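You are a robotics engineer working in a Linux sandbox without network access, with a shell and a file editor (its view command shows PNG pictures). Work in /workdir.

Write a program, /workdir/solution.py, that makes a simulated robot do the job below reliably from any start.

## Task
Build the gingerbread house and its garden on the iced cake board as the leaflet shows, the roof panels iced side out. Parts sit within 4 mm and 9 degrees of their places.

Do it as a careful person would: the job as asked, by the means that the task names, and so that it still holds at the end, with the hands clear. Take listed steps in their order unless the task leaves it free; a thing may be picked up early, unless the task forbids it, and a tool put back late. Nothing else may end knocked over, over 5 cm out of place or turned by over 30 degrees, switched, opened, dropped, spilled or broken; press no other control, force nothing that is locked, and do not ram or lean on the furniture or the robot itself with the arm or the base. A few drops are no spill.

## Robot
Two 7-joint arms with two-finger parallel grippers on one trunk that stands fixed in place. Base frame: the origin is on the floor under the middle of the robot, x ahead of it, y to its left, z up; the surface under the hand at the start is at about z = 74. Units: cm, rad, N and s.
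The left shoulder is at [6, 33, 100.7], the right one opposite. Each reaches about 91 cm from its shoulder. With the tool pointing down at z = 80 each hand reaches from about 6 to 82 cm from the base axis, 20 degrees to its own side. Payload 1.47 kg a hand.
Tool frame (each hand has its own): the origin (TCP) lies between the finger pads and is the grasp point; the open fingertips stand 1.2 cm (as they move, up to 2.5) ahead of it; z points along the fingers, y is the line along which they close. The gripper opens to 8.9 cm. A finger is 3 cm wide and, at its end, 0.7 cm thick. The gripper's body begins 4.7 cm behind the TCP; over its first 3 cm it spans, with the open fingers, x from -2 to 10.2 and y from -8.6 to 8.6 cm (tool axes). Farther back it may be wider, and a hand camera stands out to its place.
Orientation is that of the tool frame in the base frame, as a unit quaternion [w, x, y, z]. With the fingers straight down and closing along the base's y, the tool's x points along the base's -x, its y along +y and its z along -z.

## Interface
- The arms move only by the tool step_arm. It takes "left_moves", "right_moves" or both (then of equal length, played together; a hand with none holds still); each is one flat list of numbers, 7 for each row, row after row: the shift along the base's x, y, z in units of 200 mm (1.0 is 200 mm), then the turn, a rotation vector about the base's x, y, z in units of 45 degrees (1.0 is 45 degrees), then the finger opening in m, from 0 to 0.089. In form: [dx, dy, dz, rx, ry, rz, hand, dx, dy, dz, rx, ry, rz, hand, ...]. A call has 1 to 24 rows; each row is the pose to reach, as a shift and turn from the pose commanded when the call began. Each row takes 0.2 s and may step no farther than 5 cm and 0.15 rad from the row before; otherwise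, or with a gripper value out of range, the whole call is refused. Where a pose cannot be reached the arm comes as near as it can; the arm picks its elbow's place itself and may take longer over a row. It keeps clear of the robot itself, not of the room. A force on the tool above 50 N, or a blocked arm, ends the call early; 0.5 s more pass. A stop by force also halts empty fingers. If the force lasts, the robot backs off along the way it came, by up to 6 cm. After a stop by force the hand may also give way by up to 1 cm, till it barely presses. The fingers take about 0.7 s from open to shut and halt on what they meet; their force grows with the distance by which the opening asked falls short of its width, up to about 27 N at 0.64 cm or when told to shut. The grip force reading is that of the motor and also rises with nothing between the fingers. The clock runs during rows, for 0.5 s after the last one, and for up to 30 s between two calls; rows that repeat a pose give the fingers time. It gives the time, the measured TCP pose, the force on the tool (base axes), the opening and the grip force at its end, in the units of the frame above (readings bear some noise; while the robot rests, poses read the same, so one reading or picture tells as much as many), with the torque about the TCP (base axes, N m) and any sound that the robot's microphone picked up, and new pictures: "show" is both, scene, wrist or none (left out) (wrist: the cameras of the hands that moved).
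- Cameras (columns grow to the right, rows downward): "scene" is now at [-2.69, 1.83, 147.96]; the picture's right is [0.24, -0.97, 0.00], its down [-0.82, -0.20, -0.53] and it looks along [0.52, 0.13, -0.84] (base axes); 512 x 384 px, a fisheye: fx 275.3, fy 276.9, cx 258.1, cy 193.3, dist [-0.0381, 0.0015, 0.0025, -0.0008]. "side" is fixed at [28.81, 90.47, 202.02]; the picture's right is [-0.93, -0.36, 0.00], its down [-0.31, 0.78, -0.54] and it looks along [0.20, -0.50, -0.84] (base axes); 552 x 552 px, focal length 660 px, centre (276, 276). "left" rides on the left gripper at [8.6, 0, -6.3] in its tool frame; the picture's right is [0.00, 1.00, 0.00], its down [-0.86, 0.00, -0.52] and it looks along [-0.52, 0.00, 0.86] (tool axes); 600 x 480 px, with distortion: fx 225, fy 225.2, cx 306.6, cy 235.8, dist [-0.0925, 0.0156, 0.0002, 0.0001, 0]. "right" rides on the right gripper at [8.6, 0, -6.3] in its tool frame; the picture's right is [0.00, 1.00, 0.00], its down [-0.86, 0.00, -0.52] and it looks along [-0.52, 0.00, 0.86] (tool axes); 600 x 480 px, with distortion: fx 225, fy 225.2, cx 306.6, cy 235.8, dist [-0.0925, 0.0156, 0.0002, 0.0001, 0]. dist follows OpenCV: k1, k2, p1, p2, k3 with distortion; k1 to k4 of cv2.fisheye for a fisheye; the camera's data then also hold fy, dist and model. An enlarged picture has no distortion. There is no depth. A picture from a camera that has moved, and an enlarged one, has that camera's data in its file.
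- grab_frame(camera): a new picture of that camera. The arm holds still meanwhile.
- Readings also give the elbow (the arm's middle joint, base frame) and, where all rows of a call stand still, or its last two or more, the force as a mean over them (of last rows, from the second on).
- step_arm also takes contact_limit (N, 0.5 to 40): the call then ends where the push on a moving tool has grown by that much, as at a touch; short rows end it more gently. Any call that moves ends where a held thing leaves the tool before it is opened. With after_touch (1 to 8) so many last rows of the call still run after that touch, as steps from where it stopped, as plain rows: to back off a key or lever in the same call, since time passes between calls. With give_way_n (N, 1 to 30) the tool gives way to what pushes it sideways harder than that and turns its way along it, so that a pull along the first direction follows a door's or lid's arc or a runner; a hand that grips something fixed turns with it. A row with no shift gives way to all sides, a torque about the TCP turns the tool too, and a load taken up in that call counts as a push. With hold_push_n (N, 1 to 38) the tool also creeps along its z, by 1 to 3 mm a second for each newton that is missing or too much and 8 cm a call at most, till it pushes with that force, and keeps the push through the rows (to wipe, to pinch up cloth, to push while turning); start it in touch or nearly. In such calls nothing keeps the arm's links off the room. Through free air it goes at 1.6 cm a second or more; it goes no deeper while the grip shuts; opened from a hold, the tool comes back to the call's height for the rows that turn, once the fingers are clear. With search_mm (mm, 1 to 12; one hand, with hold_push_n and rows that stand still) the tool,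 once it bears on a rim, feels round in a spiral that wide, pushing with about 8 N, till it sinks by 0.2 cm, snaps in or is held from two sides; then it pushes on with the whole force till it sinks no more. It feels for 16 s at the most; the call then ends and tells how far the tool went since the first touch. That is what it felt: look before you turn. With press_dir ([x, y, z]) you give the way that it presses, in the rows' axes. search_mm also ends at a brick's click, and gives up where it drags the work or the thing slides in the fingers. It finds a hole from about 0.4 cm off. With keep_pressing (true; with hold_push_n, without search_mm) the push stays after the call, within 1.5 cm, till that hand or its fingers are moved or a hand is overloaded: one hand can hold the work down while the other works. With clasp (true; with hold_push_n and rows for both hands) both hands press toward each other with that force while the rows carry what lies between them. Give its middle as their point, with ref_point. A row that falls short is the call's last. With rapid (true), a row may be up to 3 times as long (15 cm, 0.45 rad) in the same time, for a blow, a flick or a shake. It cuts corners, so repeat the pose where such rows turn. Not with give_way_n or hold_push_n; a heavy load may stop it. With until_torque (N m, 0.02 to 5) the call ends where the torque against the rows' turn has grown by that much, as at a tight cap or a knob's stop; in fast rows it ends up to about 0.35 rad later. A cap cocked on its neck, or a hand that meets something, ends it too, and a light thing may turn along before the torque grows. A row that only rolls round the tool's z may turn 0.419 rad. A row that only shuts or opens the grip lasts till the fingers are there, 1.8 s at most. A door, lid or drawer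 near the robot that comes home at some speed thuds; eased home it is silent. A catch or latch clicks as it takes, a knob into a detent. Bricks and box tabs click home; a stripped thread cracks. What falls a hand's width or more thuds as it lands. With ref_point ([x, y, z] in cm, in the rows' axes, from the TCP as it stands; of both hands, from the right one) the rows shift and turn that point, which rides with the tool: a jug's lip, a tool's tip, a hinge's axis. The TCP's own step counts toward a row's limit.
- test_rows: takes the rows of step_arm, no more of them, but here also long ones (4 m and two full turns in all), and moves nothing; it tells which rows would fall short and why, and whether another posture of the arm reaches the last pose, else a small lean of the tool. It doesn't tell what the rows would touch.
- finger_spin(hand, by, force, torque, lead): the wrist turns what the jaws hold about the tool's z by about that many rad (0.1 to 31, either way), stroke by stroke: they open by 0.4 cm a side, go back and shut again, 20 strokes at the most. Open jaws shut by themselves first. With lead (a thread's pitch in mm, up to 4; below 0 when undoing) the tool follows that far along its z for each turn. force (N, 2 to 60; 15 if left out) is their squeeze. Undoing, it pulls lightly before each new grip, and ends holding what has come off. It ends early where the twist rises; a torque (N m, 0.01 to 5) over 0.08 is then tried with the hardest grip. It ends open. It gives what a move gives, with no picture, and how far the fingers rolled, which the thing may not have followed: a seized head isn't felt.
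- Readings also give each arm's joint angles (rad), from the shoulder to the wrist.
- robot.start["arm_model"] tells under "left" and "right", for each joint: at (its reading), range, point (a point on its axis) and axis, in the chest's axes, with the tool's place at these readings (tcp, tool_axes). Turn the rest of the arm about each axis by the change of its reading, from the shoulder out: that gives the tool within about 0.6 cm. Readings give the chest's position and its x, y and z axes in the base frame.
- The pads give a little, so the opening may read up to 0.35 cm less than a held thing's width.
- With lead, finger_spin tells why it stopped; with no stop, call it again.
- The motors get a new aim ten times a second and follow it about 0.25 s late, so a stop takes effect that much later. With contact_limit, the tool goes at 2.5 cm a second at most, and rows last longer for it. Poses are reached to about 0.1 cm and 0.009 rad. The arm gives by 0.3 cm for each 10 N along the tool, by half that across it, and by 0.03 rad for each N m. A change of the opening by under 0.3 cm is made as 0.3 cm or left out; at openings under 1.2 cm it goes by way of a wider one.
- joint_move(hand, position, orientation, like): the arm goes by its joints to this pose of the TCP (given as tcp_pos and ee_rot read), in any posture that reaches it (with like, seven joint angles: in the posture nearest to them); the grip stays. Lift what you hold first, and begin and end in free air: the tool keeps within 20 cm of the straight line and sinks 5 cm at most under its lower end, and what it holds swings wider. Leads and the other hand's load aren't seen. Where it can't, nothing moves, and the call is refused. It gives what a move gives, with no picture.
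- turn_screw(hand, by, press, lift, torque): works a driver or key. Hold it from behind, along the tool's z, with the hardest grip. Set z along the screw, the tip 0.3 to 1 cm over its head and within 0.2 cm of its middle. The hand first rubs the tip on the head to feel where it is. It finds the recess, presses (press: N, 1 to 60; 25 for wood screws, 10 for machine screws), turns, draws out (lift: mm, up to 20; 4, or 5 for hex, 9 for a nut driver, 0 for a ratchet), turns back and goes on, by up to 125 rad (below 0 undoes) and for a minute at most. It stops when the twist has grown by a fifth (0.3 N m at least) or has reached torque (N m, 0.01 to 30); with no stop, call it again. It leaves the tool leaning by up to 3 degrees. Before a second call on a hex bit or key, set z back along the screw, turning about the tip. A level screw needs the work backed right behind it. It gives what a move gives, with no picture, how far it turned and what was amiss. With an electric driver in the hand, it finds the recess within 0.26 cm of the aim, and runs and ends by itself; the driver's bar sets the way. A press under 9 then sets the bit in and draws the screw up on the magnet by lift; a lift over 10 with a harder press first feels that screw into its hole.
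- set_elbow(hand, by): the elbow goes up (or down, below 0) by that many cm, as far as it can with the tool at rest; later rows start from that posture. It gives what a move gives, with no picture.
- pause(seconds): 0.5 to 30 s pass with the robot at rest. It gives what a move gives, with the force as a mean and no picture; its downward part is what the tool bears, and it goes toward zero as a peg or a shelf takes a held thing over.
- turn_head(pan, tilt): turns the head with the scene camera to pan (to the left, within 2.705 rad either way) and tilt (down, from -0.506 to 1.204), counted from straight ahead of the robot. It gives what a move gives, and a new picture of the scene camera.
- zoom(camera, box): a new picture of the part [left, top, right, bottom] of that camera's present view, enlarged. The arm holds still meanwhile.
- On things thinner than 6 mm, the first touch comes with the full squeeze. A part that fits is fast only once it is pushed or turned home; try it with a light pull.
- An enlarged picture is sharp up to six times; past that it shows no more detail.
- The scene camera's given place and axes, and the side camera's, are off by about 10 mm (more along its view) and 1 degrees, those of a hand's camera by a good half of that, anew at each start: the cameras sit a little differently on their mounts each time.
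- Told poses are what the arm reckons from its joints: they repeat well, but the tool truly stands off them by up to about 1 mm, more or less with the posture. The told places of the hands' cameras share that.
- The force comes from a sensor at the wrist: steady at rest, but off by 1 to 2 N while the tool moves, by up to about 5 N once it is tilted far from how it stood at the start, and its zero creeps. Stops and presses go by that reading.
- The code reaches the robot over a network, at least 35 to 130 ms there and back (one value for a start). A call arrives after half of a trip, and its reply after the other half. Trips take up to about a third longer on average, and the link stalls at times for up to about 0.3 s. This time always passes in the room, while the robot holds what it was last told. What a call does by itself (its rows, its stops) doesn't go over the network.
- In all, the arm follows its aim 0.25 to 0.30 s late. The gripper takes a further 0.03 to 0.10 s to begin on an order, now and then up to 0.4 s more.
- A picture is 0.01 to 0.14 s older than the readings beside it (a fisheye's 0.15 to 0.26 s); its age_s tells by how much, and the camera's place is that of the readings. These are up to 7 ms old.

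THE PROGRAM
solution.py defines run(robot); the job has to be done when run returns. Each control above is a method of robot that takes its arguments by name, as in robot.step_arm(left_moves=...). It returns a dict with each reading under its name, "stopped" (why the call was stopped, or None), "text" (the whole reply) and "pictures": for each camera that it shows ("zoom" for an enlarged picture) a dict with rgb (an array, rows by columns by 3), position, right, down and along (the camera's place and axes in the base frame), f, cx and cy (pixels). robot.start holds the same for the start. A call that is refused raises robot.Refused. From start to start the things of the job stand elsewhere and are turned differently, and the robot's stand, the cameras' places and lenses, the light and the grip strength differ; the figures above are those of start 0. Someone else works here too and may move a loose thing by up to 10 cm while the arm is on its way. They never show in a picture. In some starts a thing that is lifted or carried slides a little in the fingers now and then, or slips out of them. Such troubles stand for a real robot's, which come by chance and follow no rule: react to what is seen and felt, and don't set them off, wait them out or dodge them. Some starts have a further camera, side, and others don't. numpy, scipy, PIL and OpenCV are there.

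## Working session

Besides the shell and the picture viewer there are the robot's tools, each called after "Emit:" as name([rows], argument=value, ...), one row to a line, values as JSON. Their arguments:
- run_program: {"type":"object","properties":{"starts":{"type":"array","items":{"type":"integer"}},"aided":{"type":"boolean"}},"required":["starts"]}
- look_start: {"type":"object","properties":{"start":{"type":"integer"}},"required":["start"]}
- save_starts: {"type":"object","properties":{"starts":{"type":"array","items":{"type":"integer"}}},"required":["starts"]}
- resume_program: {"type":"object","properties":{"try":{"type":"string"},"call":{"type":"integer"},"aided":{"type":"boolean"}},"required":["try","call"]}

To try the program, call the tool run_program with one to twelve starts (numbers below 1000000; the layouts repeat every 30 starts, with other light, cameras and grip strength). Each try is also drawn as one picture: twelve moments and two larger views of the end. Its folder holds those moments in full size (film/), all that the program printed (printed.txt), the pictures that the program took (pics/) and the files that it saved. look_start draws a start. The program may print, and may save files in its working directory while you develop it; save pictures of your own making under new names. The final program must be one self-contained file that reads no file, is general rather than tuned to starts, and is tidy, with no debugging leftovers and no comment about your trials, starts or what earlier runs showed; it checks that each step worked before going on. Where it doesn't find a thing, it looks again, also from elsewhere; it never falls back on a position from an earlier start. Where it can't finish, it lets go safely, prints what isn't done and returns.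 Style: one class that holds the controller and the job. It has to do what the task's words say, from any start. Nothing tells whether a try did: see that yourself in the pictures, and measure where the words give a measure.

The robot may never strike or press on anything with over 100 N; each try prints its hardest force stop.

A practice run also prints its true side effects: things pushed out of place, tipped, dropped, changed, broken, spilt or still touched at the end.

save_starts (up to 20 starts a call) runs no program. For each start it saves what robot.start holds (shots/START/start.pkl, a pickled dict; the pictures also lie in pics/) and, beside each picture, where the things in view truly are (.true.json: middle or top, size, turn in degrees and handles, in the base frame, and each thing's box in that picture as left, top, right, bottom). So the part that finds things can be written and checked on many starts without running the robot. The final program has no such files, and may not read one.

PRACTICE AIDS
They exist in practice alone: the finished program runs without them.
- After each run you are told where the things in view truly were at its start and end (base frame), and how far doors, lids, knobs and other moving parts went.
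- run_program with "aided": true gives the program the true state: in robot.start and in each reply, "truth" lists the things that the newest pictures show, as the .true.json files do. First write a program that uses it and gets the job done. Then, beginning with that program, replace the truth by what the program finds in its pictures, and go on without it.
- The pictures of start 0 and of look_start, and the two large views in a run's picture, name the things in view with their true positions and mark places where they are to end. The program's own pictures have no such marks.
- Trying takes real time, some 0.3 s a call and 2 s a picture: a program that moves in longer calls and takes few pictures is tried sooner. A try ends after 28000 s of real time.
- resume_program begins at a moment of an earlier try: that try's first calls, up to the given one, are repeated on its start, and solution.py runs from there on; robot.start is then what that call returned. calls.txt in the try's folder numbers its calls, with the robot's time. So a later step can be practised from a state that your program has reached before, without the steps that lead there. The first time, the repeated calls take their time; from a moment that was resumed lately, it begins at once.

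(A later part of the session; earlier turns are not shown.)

View /workdir/pics/m.png

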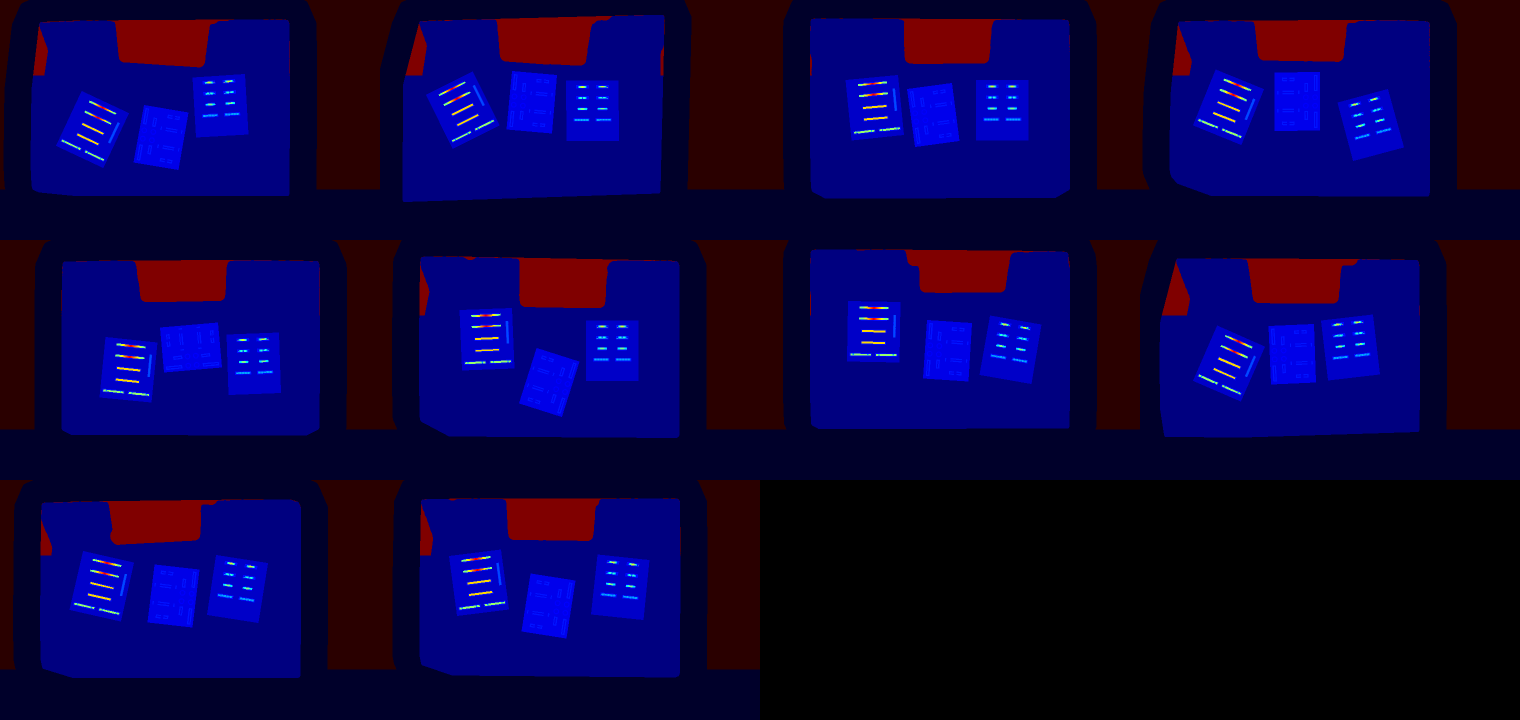

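```bash
cd /workdir; ls; ls src dev; wc -l src/*; cat src/a_geometry.py src/b_models.py
```

```text
dev
pics
runs
shots
solution.py
src
start0
dev:
_all.py
base.py
board.pkl
cal0.py
eng.py
fit0.pkl
fit1.pkl
fit2.pkl
fit3.pkl
fit4.pkl
fit5.pkl
fit6.pkl
fit7.pkl
fit8.pkl
fit9.pkl
fitboard.py
geo.py
he0.pkl
mont.py
off.py
outl.py
p1.py
p2.py
p3.py
p4.py
p5.py
p6.py
p7.py
p8.py
t1.py
t2.py
t3.py
t4.py
t5.py
t6.py
top.py

src:
a_geometry.py
b_models.py
c_vision.py
d_head.py
e_move.py
f_see.py
  111 src/a_geometry.py
  153 src/b_models.py
  126 src/c_vision.py
   88 src/d_head.py
  138 src/e_move.py
  262 src/f_see.py
  878 total
"""Builds the gingerbread house and its garden on the iced cake board.

Lengths are in cm and angles in degrees. A pose is a 4 x 4 matrix. A panel's own frame has its
origin in the middle of its lower edge, x along that edge, y through the panel and z up.
"""
import functools
import itertools
from types import SimpleNamespace as Record

import cv2
import numpy as np
from numpy.linalg import inv, norm
from scipy.ndimage import map_coordinates
from scipy.spatial.transform import Rotation


# ---------------------------------------------------------------- geometry

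def frame(x=0.0, y=0.0, z=0.0, yaw=0.0, pitch=0.0, roll=0.0):
    pose = np.eye(4)
    pose[:3, :3] = Rotation.from_euler("ZYX", [yaw, pitch, roll], degrees=True).as_matrix()
    pose[:3, 3] = x, y, z
    return pose


def nudge(six):
    """The pose of a shift and a rotation vector."""
    pose = np.eye(4)
    pose[:3, :3] = Rotation.from_rotvec(six[3:], degrees=True).as_matrix()
    pose[:3, 3] = six[:3]
    return pose


def six_of(pose):
    return np.r_[pose[:3, 3], Rotation.from_matrix(pose[:3, :3]).as_rotvec(degrees=True)]


def apply(pose, points):
    return np.asarray(points, float) @ pose[:3, :3].T + pose[:3, 3]


def shifted(pose, shift):
    moved = pose.copy()
    moved[:3, 3] += shift
    return moved


def raised(pose, height):
    return shifted(pose, (0, 0, height))


def unit(vector):
    return np.asarray(vector, float) / max(norm(vector), 1e-9)


def heading(vector):
    return np.degrees(np.arctan2(vector[1], vector[0]))


def angle_between(a, b):
    return np.degrees(np.arctan2(norm(np.cross(a, b)), np.dot(a, b)))


def wrap(angle):
    return (angle + 180) % 360 - 180


def hand_pose(x, y, z, turn=0.0, lean=0.0, roll=0.0):
    """Fingers down. Turn 0 has the camera towards -x; a lean below 0 lifts the camera."""
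    return frame(x, y, z, turn, -lean, roll) @ np.diag([-1.0, 1.0, -1.0, 1.0])


def prism(outline, depth, pose=np.eye(4)):
    """An outline in x and z, drawn out along y."""
    flat = np.array(outline, float)
    if np.sum(flat[:, 0] * np.roll(flat[:, 1], -1) - flat[:, 1] * np.roll(flat[:, 0], -1)) < 0:
        flat = flat[::-1]
    n = len(flat)
    verts = np.vstack([np.insert(flat, 1, y, axis=1) for y in (-depth / 2, depth / 2)])
    faces = [list(range(n)), list(range(2 * n - 1, n - 1, -1))]
    faces += [[(i + 1) % n, i, i + n, (i + 1) % n + n] for i in range(n)]
    return apply(pose, verts), faces


def lathe(profile, pose=np.eye(4), n=16, hollow=False):
    """A profile of (radius, z), turned about z."""
    turn = np.arange(n) * 2 * np.pi / n
    verts = np.array([(r * np.cos(a), r * np.sin(a), z) for r, z in profile for a in turn])
    m = len(profile)
    faces = [[k * n + i, k * n + (i + 1) % n, (k + 1) % m * n + (i + 1) % n, (k + 1) % m * n + i]
             for k in range(m if hollow else m - 1) for i in range(n)]
    if not hollow:
        faces += [list(range(n - 1, -1, -1)), list(range((m - 1) * n, m * n))]
    return apply(pose, verts), faces


def mesh(*solids):
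    verts, faces = np.zeros((0, 3)), []
    for points, loops in solids:
        faces += [np.array(loop) + len(verts) for loop in loops]
        verts = np.vstack([verts, points])
    normals = np.array([unit(np.cross(verts[f], verts[np.roll(f, -1)]).sum(0)) for f in faces])
    owner = {(a, b): k for k, f in enumerate(faces) for a, b in zip(f, np.roll(f, -1))}
    edges = np.array([(a, b, k, owner[b, a]) for (a, b), k in owner.items()])
    return Record(verts=verts, faces=faces, normals=normals, edges=edges,
                  middles=np.array([verts[f].mean(0) for f in faces]))


def grid(*axes):
    return np.stack(np.meshgrid(*axes, indexing="ij"), -1).reshape(-1, len(axes)).astype(float)


# ---------------------------------------------------------------- what the things look like

TABLE = 74.0
ICING = 1.5     # the board's top, above the table
DECK = 1.0      # a rack's top, above the table
THICK = 0.7     # every panel

# Logarithms of red, green and blue, counted from those of the table.
COLOURS = {name: np.float32(logs) for name, logs in {
    "table": (0.0, 0.0, 0.0), "icing": (0.4, 0.25, 0.1), "rail": (-0.25, -0.2, -0.15),
    "rack": (-0.32, -0.42, -0.48), "brown": (-0.3, -0.82, -1.25), "green": (-0.93, -0.64, -1.09),
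    "red": (-0.05, -1.02, -1.05), "orange": (0.07, -0.53, -1.09), "yellow": (0.15, -0.15, -1.12),
    "purple": (-0.43, -1.0, -0.47)}.items()}


def block(x, y, z, pose=np.eye(4)):
    """A box between the given bounds."""
    outline = [(x[0], z[0]), (x[1], z[0]), (x[1], z[1]), (x[0], z[1])]
    return prism(outline, abs(y[1] - y[0]), pose @ frame(y=np.mean(y)))


def slot(pose, length, height, runs=None):
    """The rails round a panel's foot. runs gives length and middle of each piece of a broken side."""
    def rail(span, where):
        side = [(0.19, 0), (0.19, height - 0.06), (0.13, height)]
        return prism(side + [(-x, z) for x, z in side[::-1]], span, pose @ where)

    return ([rail(span, frame(x, s * 0.585, yaw=90)) for span, x in runs or [(length, 0)] for s in (-1, 1)]
            + [rail(1.5, frame(s * (length + 0.38) / 2)) for s in (-1, 1)])


def panel(colour, grip, half):
    """A flat part, from the right half of its outline. grip is where the TCP holds it."""
    outline = half + [(-x, z) for x, z in half[::-1] if x > 0]
    return Record(bodies=[(mesh(prism(outline, THICK)), colour)], grip=grip,
                  foot=2 * max(x for x, z in half if z == 0))


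def candy_stick():
    along = frame(pitch=90)
    bands = [lathe([(0.55, x - 0.42), (0.55, x + 0.42)], along) for x in np.arange(-3, 4) * 1.57]
    return Record(bodies=[(mesh(*bands), "red"), (mesh(lathe([(0.54, -5.5), (0.54, 5.5)], along)), "icing")])


GUMDROP = [(0.9, 0.0), (0.9, 0.1), (0.78, 1.35), (0.62, 1.7), (0.36, 1.92), (0.05, 2.0)]
HEAD = [(1.03 * np.cos(a), 5.15 + 1.03 * np.sin(a)) for a in np.radians([-30, -5, 20, 45, 75])]
KINDS = {
    "wall": panel("brown", 5.7, [(5, 0), (5, 6.4), (4.22, 6.4), (4.02, 6.2), (4.02, 3.18),
                                 (3.18, 3.18), (3.18, 6.2), (2.98, 6.4)]),
    "gable": panel("brown", 10.6, [(3.88, 0), (4.08, 0.2), (4.08, 3.22), (4.92, 3.22), (4.92, 0.2), (5.12, 0),
                                   (6, 0), (6, 4.6), (7.2, 5.85), (6.65, 6.4), (6, 5.8), (0, 11.8)]),
    "roof panel": panel("brown", 9.8, [(5.75, 0), (5.75, 8.4)]),
    "candy stick": candy_stick(),
    "tree foot": panel("green", 4.6, [(2.6, 0), (1.6, 2.6), (2, 2.6), (1.05, 4.95), (0.62, 4.95),
                                      (0.42, 4.75), (0.42, 2.4)]),
    "tree top": panel("green", 7.8, [(0.42, 2.5), (0.42, 0.2), (0.62, 0), (2.6, 0), (1.6, 2.6), (2, 2.6),
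                                     (1.15, 5), (1.5, 5), (0.12, 7.55)]),
    "fence": panel("brown", 3.9, [(3.5, 0), (3.5, 2.5), (2.8, 3.3), (2.1, 2.5), (1.4, 3.3), (0.7, 2.5), (0, 3.3)]),
    "man": panel("brown", 5.6, [(0, 1.55), (0.35, 0), (1.7, 0), (1.0, 2.95), (2.08, 2.9), (2.3, 3.4),
                                (2.08, 3.95), (1.0, 4.27), (0.55, 4.3)] + HEAD),
    **{f"{colour} gumdrop": Record(bodies=[(mesh(lathe(GUMDROP, n=20)), colour)])
       for colour in ("yellow", "red", "purple", "orange")},
}


def on_board(x, y, yaw=0.0):
    return frame(x, y, ICING, yaw)


def on_rack(x, y):
    return frame(x, y, DECK)


def on_slope(side):
    """A roof panel's place: its lower edge in the gables' hooks, its iced side (-y) out."""
    return on_board(6 * side, 4.5, 90 * side) @ frame(z=5.8, roll=-45) @ frame(y=-THICK / 2)


# The leaflet's steps: kind of part, its rack, where it stands there, its place on the board.
LEAFLET = [
    *[("wall", "house rack", on_rack(6.4 * s, -11.5), on_board(4.5 * s, 4.5, 90)) for s in (-1, 1)],
    *[("gable", "house rack", on_rack(0, y), on_board(0, to)) for y, to in ((6.5, 8.1), (12, 0.9))],
    *[("roof panel", "house rack", on_rack(0, y), on_slope(s)) for y, s in ((-5.5, -1), (0.3, 1))],
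    ("candy stick", "house rack", frame(10.4, 3, DECK + 1.3, 90), frame(0, 4.5, ICING + 12.46, 90)),
    *[("tree foot", "garden rack", on_rack(5 * s, 6.5), on_board(11 * s, 4.5, 90)) for s in (-1, 1)],
    *[("tree top", "garden rack", on_rack(5 * s, 12), on_board(11 * s, 4.5)) for s in (-1, 1)],
    ("yellow gumdrop", None, None, on_board(-2.1, -4.3)),
    ("red gumdrop", None, None, on_board(2.1, -4.3)),
    ("purple gumdrop", None, None, on_board(-2.1, -8.9)),
    ("orange gumdrop", None, None, on_board(2.1, -8.9)),
    *[("fence", "garden rack", on_rack(5.5 * s, -4.5), on_board(9.2 * s, -9.2)) for s in (-1, 1)],
    *[("man", "garden rack", on_rack(5 * s, 1), on_board(7 * s, -4.5)) for s in (-1, 1)],
]


def board_bodies():
    ring = [(0.985, 0), (1.365, 0), (1.365, 0.21), (1.305, 0.27), (1.045, 0.27), (0.985, 0.21)]
    broken = {"wall": [(5.5, 0)], "tree foot": [(1.9, -1.7), (1.9, 1.7)]}
    rails = []
    for kind, _, _, place in LEAFLET:
        if kind in ("wall", "tree foot", "fence", "man"):
            rails += slot(place, KINDS[kind].foot + 0.11, 0.58, broken.get(kind))
        elif "gumdrop" in kind:
            rails.append(lathe(ring, place, hollow=True))
    return [(mesh(block((-14.5, 14.5), (-11.2, 11.2), (0, ICING))), "icing"), (mesh(*rails), "rail")]


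def rack_bodies(name):
    holders = [solid for kind, rack, home, _ in LEAFLET if rack == name and kind != "candy stick"
               for solid in slot(home, KINDS[kind].foot + 0.15, 0.95)]
    return [(mesh(block((-13, 13), (-15, 15), (DECK - 0.5, DECK))), "rack"), (mesh(*holders), "rack")]


def fingertip(gap):
    """How far the fingertips stand ahead of the TCP."""
    return np.interp(gap, (3.0, 5.0, 7.0, 8.9), (2.5, 2.3, 1.9, 1.2))


def hand_solids(gap):
    """The fingers, and all that is behind them, in the tool's frame."""
    a, tip = gap / 2, fingertip(gap)
    knuckle = 5.3 + 0.8 * a, np.interp(a, (0, 1.5, 2.5, 4.45), (-3.8, -4.6, -5.2, -7.0))
    link = [(a, tip - 3.8), (a + 1.6, tip - 4.1), knuckle, (5, knuckle[1] - 2.5), (a, -4.7)]
    fingers, rest = [], []
    for side in (frame(), frame(yaw=180)):
        fingers += [block((-1.6, 1.6), (a, a + 0.68), (tip - 3.8, tip), side),
                    block((-1.0, 1.0), (a + 0.68, a + 1.3), (tip - 4.2, tip - 0.85), side)]
        rest.append(prism(link, 2.6, side @ frame(yaw=90)))
    rest += [prism([(-2.1, -4.6), (2.1, -4.6), (3.8, -16), (-3.8, -16)], 10.2),
             block((-5.5, -2.5), (-1.7, 1.7), (-11.9, -7.5))]
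    return fingers, rest


CAMERA_BODY = [prism([(7.0, -7.7), (8.8, -6.0), (10.7, -8.5), (8.8, -9.7)], 4.0),
               prism([(3.4, -11.0), (7.6, -8.2), (8.4, -9.3), (3.4, -12.6)], 1.6)]


CAMERA = frame(8.6, 0, -6.3) @ frame(pitch=-31.14) @ frame(yaw=90)


def skin(shape, spacing=0.8):
    """Points along all edges of a shape."""
    ends = shape.verts[shape.edges[shape.edges[:, 0] < shape.edges[:, 1], :2]]
    points = np.vstack([np.linspace(a, b, int(norm(b - a) / spacing) + 2) for a, b in ends])
    return points[np.unique(np.rint(points * 4), axis=0, return_index=True)[1]]


@functools.cache
def hand_skin(gap):
    fingers, rest = hand_solids(gap)
    return skin(mesh(*fingers)), skin(mesh(*rest, *CAMERA_BODY))
```

```bash
cd /workdir; cat src/c_vision.py src/d_head.py
```

```text
# ---------------------------------------------------------------- pictures

def chroma(logs):
    return logs - logs.mean(-1, keepdims=True)


def project(view, points):
    return points[..., :2] / np.maximum(points[..., 2:], 0.1) * view.f + view.centre


def sample(image, pixels, how=cv2.INTER_LINEAR):
    """The image's values at pixels of any shape."""
    flat = np.clip(pixels.reshape(-1, 2), -9, 9999).astype(np.float32)
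    padded = np.vstack([flat, np.zeros((1024 - len(flat) % 1024, 2), np.float32)]).reshape(-1, 1024, 2)
    values = cv2.remap(image, padded, None, how, borderMode=cv2.BORDER_REPLICATE)
    return values.reshape(-1, *image.shape[2:])[:len(flat)].reshape(pixels.shape[:-1] + image.shape[2:])


def inside(view, pixels, border=0):
    return np.all((pixels >= border) & (pixels <= np.array(view.size) - 1 - border), axis=-1)


def render(view, bodies):
    """Inverse depth and the index of the nearest body, for (shape, pose in the camera) pairs."""
    near, owner = np.zeros(view.size[::-1]), np.full(view.size[::-1], -1, np.int16)
    for index, (shape, pose) in enumerate(bodies):
        verts = apply(pose, shape.verts)
        pixels = project(view, verts)
        x0, y0 = np.clip(pixels.min(0), 0, view.size).astype(int)
        x1, y1 = np.clip(pixels.max(0) + 2, 0, view.size).astype(int)
        if verts[:, 2].max() < 1 or x1 <= x0 or y1 <= y0:
            continue
        normals = shape.normals @ pose[:3, :3].T
        middles = apply(pose, shape.middles)
        offsets = np.sum(normals * middles, axis=1)
        corners = np.rint((pixels - (x0, y0)) * 8).astype(np.int32)
        faces = np.full((y1 - y0, x1 - x0), -1, np.int32)
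        order = np.argsort(-norm(middles, axis=1))
        for i in order[offsets[order] < -1e-6]:
            cv2.fillPoly(faces, [corners[shape.faces[i]]], int(i), shift=3)
        rows, columns = np.nonzero(faces >= 0)
        face, rows, columns = faces[rows, columns], rows + y0, columns + x0
        a, b, c = (normals / np.minimum(offsets, -1e-6)[:, None]).T
        depth = (a[face] * (columns - view.centre[0]) + b[face] * (rows - view.centre[1])) / view.f + c[face]
        depth = np.minimum(depth, 1 / max(verts[:, 2].min(), 0.1))
        wins = depth > near[rows, columns]
        near[rows[wins], columns[wins]] = depth[wins]
        owner[rows[wins], columns[wins]] = index
    return near, owner


def outline_points(view, shape, pose, spacing=4.0):
    """Points of the shape on its outline as the camera sees it, and the outward way in the picture."""
    verts = apply(pose, shape.verts)
    facing = np.sum((shape.normals @ pose[:3, :3].T) * apply(pose, shape.middles), axis=1) < 0
    edges = shape.edges[facing[shape.edges[:, 2]] & ~facing[shape.edges[:, 3]], :2]
    edges = edges[verts[edges, 2].min(1) > 1]
    run = project(view, verts[edges[:, 1]]) - project(view, verts[edges[:, 0]])
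    length = norm(run, axis=1)
    count = np.minimum(np.ceil(length / spacing - 0.25), 150).astype(int)
    k = np.repeat(np.arange(len(edges)), count)
    share = ((np.arange(len(k)) - np.repeat(np.cumsum(count) - count, count) + 0.5) / count[k])[:, None]
    points = shape.verts[edges[k, 0]] * (1 - share) + shape.verts[edges[k, 1]] * share
    return points, run[k, ::-1] / length[k, None] * (-1, 1)


def find_edges(view, pixels, outward, contrast, reach):
    """How far outward the given change of colour lies from each pixel, and how much of it is there."""
    steps = np.arange(-reach - 3.0, reach + 4)
    line = pixels[:, None] + steps[:, None] * outward[:, None]
    across = (outward[:, ::-1] * (1, -1))[:, None]
    logs = sum(sample(view.logs, line + side * across) for side in (-1.2, 0, 1.2)) / 3
    profile = np.einsum("nsc,nc->ns", logs, contrast / np.sum(contrast ** 2, axis=1, keepdims=True))
    drop = (profile[:, :-4] + profile[:, 1:-3] - profile[:, 3:-1] - profile[:, 4:]) / 2
    offsets = steps[2:-2]
    merit = np.minimum(drop, 0.6 + 0.2 * drop) * (1 - 0.5 * (offsets / (reach + 1)) ** 2)
    peak = (drop[:, 1:-1] >= drop[:, :-2]) & (drop[:, 1:-1] >= drop[:, 2:])
    best = np.argmax(merit[:, 1:-1] * peak, axis=1) + 1
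    rows = np.arange(len(pixels))
    before, at, after = (drop[rows, best + d] for d in (-1, 0, 1))
    fine = np.clip(0.5 * (before - after) / np.minimum(before - 2 * at + after, -1e-6), -0.5, 0.5)
    return offsets[best] + fine, at * peak[rows, best - 1]


def solve(residual, x, slack, scale, steps=4):
    """Least squares that discounts outliers. Each unknown is expected within its slack of 0."""
    for _ in range(steps):
        errors = residual(x)
        slopes = np.column_stack([(residual(x + 1e-4 * e) - errors) / 1e-4 for e in np.eye(len(x))])
        weighted = slopes.T / (1 + (errors / scale) ** 2) / (2 * scale) ** 2
        x = x - np.linalg.solve(weighted @ slopes + np.diag(slack ** -2.0), weighted @ errors + x / slack ** 2)
    return x


def likeness(logs, names):
    """For each pixel, how much it looks like each of the named colours."""
    shares = []
    for name in names:
        wanted = COLOURS[name]
        spread = 0.06 + 0.25 * norm(chroma(wanted))
        misfit = (np.sum(chroma(logs - wanted) ** 2, axis=-1) / spread ** 2
                  + ((logs - wanted).mean(-1) / 0.45) ** 2)
        shares.append(np.exp(-misfit))
    return np.stack(shares, -1) / (sum(shares) + 0.02)[..., None]


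# The plan of the table: a picture from far above, in which x runs along the rows.
CELL = 0.25
PLAN = Record(size=(480, 760), f=1e5 / CELL, centre=np.array([0.0, 380.0]))
FROM_ABOVE = frame(z=1e5 + TABLE, roll=180)


def on_plan(points):
    return points[..., :2] * (1, -1) / CELL + PLAN.centre


def plan_points(every=1):
    rows, columns = np.mgrid[:PLAN.size[1]:every, :PLAN.size[0]:every]
    return np.stack([columns * CELL, (PLAN.centre[1] - rows) * CELL, np.full(rows.shape, TABLE)], -1)


def disc(radius):
    """An element for growing and shrinking areas by a radius in pixels."""
    return cv2.getStructuringElement(cv2.MORPH_ELLIPSE, (2 * int(round(radius)) + 1,) * 2)


# ---------------------------------------------------------------- the job

class Builder:
    """Moves the two arms, keeps track of every thing by the hand cameras, and does the job."""

    def __init__(self, robot):
        self.robot = robot
        self.state = robot.start
        self.hands = [Record(name=name, side=side, shoulder=np.array([6.0, 33.0 * side, 100.7]), gap=8.9,
                             mount=np.zeros(6), tint=None, lens=robot.start["pictures"][name],
                             rest=hand_pose(40, 6 + 44 * side, 105, 180))
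                      for name, side in (("left", 1), ("right", -1))]
        self.left, self.right = self.hands
        self.board = Record(name="board", bodies=board_bodies(), on=None, local=None)
        racks = {name: Record(name=name, bodies=rack_bodies(name), on=None, local=None, hand=hand)
                 for name, hand in (("house rack", self.left), ("garden rack", self.right))}
        self.plates = [self.board, *racks.values()]
        self.parts = [Record(name=kind, bodies=KINDS[kind].bodies, on=racks.get(rack), local=home,
                             rack=racks.get(rack), home=home, place=place, done=False)
                      for kind, rack, home, place in LEAFLET]
        self.gumdrops = [part for part in self.parts if part.rack is None]
        self.table = None       # on the plan: where the table is
        self.barred = None      # on the plan: where something tall may be
        self.busy = None        # the hand that is out of its rest

    # ------------------------------------------------------------ where things are

    def tool(self, hand):
        w, x, y, z = self.state[f"{hand.name}_ee_rot"]
        pose = frame(*self.state[f"{hand.name}_tcp_pos"])
        pose[:3, :3] = Rotation.from_quat([x, y, z, w]).as_matrix()
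        return pose

    def opening(self, hand):
        return self.state[f"{hand.name}_opening"]

    def held(self, thing):
        return thing.on is self.left or thing.on is self.right

    def pose(self, thing, view=None):
        """A thing's pose: it rests on the table, on another thing or in a hand."""
        if thing.on is None:
            return thing.local
        if self.held(thing):
            return (view.tool if view is not None and view.hand is thing.on else self.tool(thing.on)) @ thing.local
        return self.pose(thing.on) @ thing.local

    def attach(self, thing, carrier, pose=None):
        """From now on the thing goes with this carrier."""
        pose = self.pose(thing) if pose is None else pose
        thing.on, thing.local = carrier, np.eye(4)
        thing.local = inv(self.pose(thing)) @ pose

    def known(self):
        return [thing for thing in self.plates + self.parts if thing.local is not None
                and (thing.on is None or self.held(thing) or thing.on.local is not None)]

    def extent(self, thing):
        """The corners of a thing, in the base frame."""
        return apply(self.pose(thing), np.vstack([shape.verts for shape, _ in thing.bodies]))

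    def relief(self, *without):
        """Heights over the plan: as they are, widened a little, and widened for free travel."""
        near, _ = render(PLAN, [(shape, FROM_ABOVE @ self.pose(thing)) for thing in self.known()
                                if not self.held(thing) and not any(thing is other for other in without)
                                for shape, _ in thing.bodies])
        heights = np.float32(np.maximum(FROM_ABOVE[2, 3] - 1 / np.maximum(near, 1e-9), TABLE))
        if self.barred is not None:
            heights[self.barred] = TABLE + 34
        return Record(exact=heights, tight=cv2.dilate(heights, disc(1)), wide=cv2.dilate(heights, disc(1.75 / CELL)))

    @staticmethod
    def headroom(heights, points):
        return np.min(points[:, 2] - sample(heights, on_plan(points), cv2.INTER_NEAREST))

    def carrier_at(self, point):
        """The plate under a point, if any."""
        for plate in self.plates:
            half = plate.bodies[0][0].verts.max(0)
            if np.all(np.abs(apply(inv(plate.local), point)[:2]) < half[:2]):
                return plate
        return None

    def floor_at(self, point):
        plate = self.carrier_at(point)
        return TABLE + (0 if plate is None else plate.bodies[0][0].verts[:, 2].max())
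```

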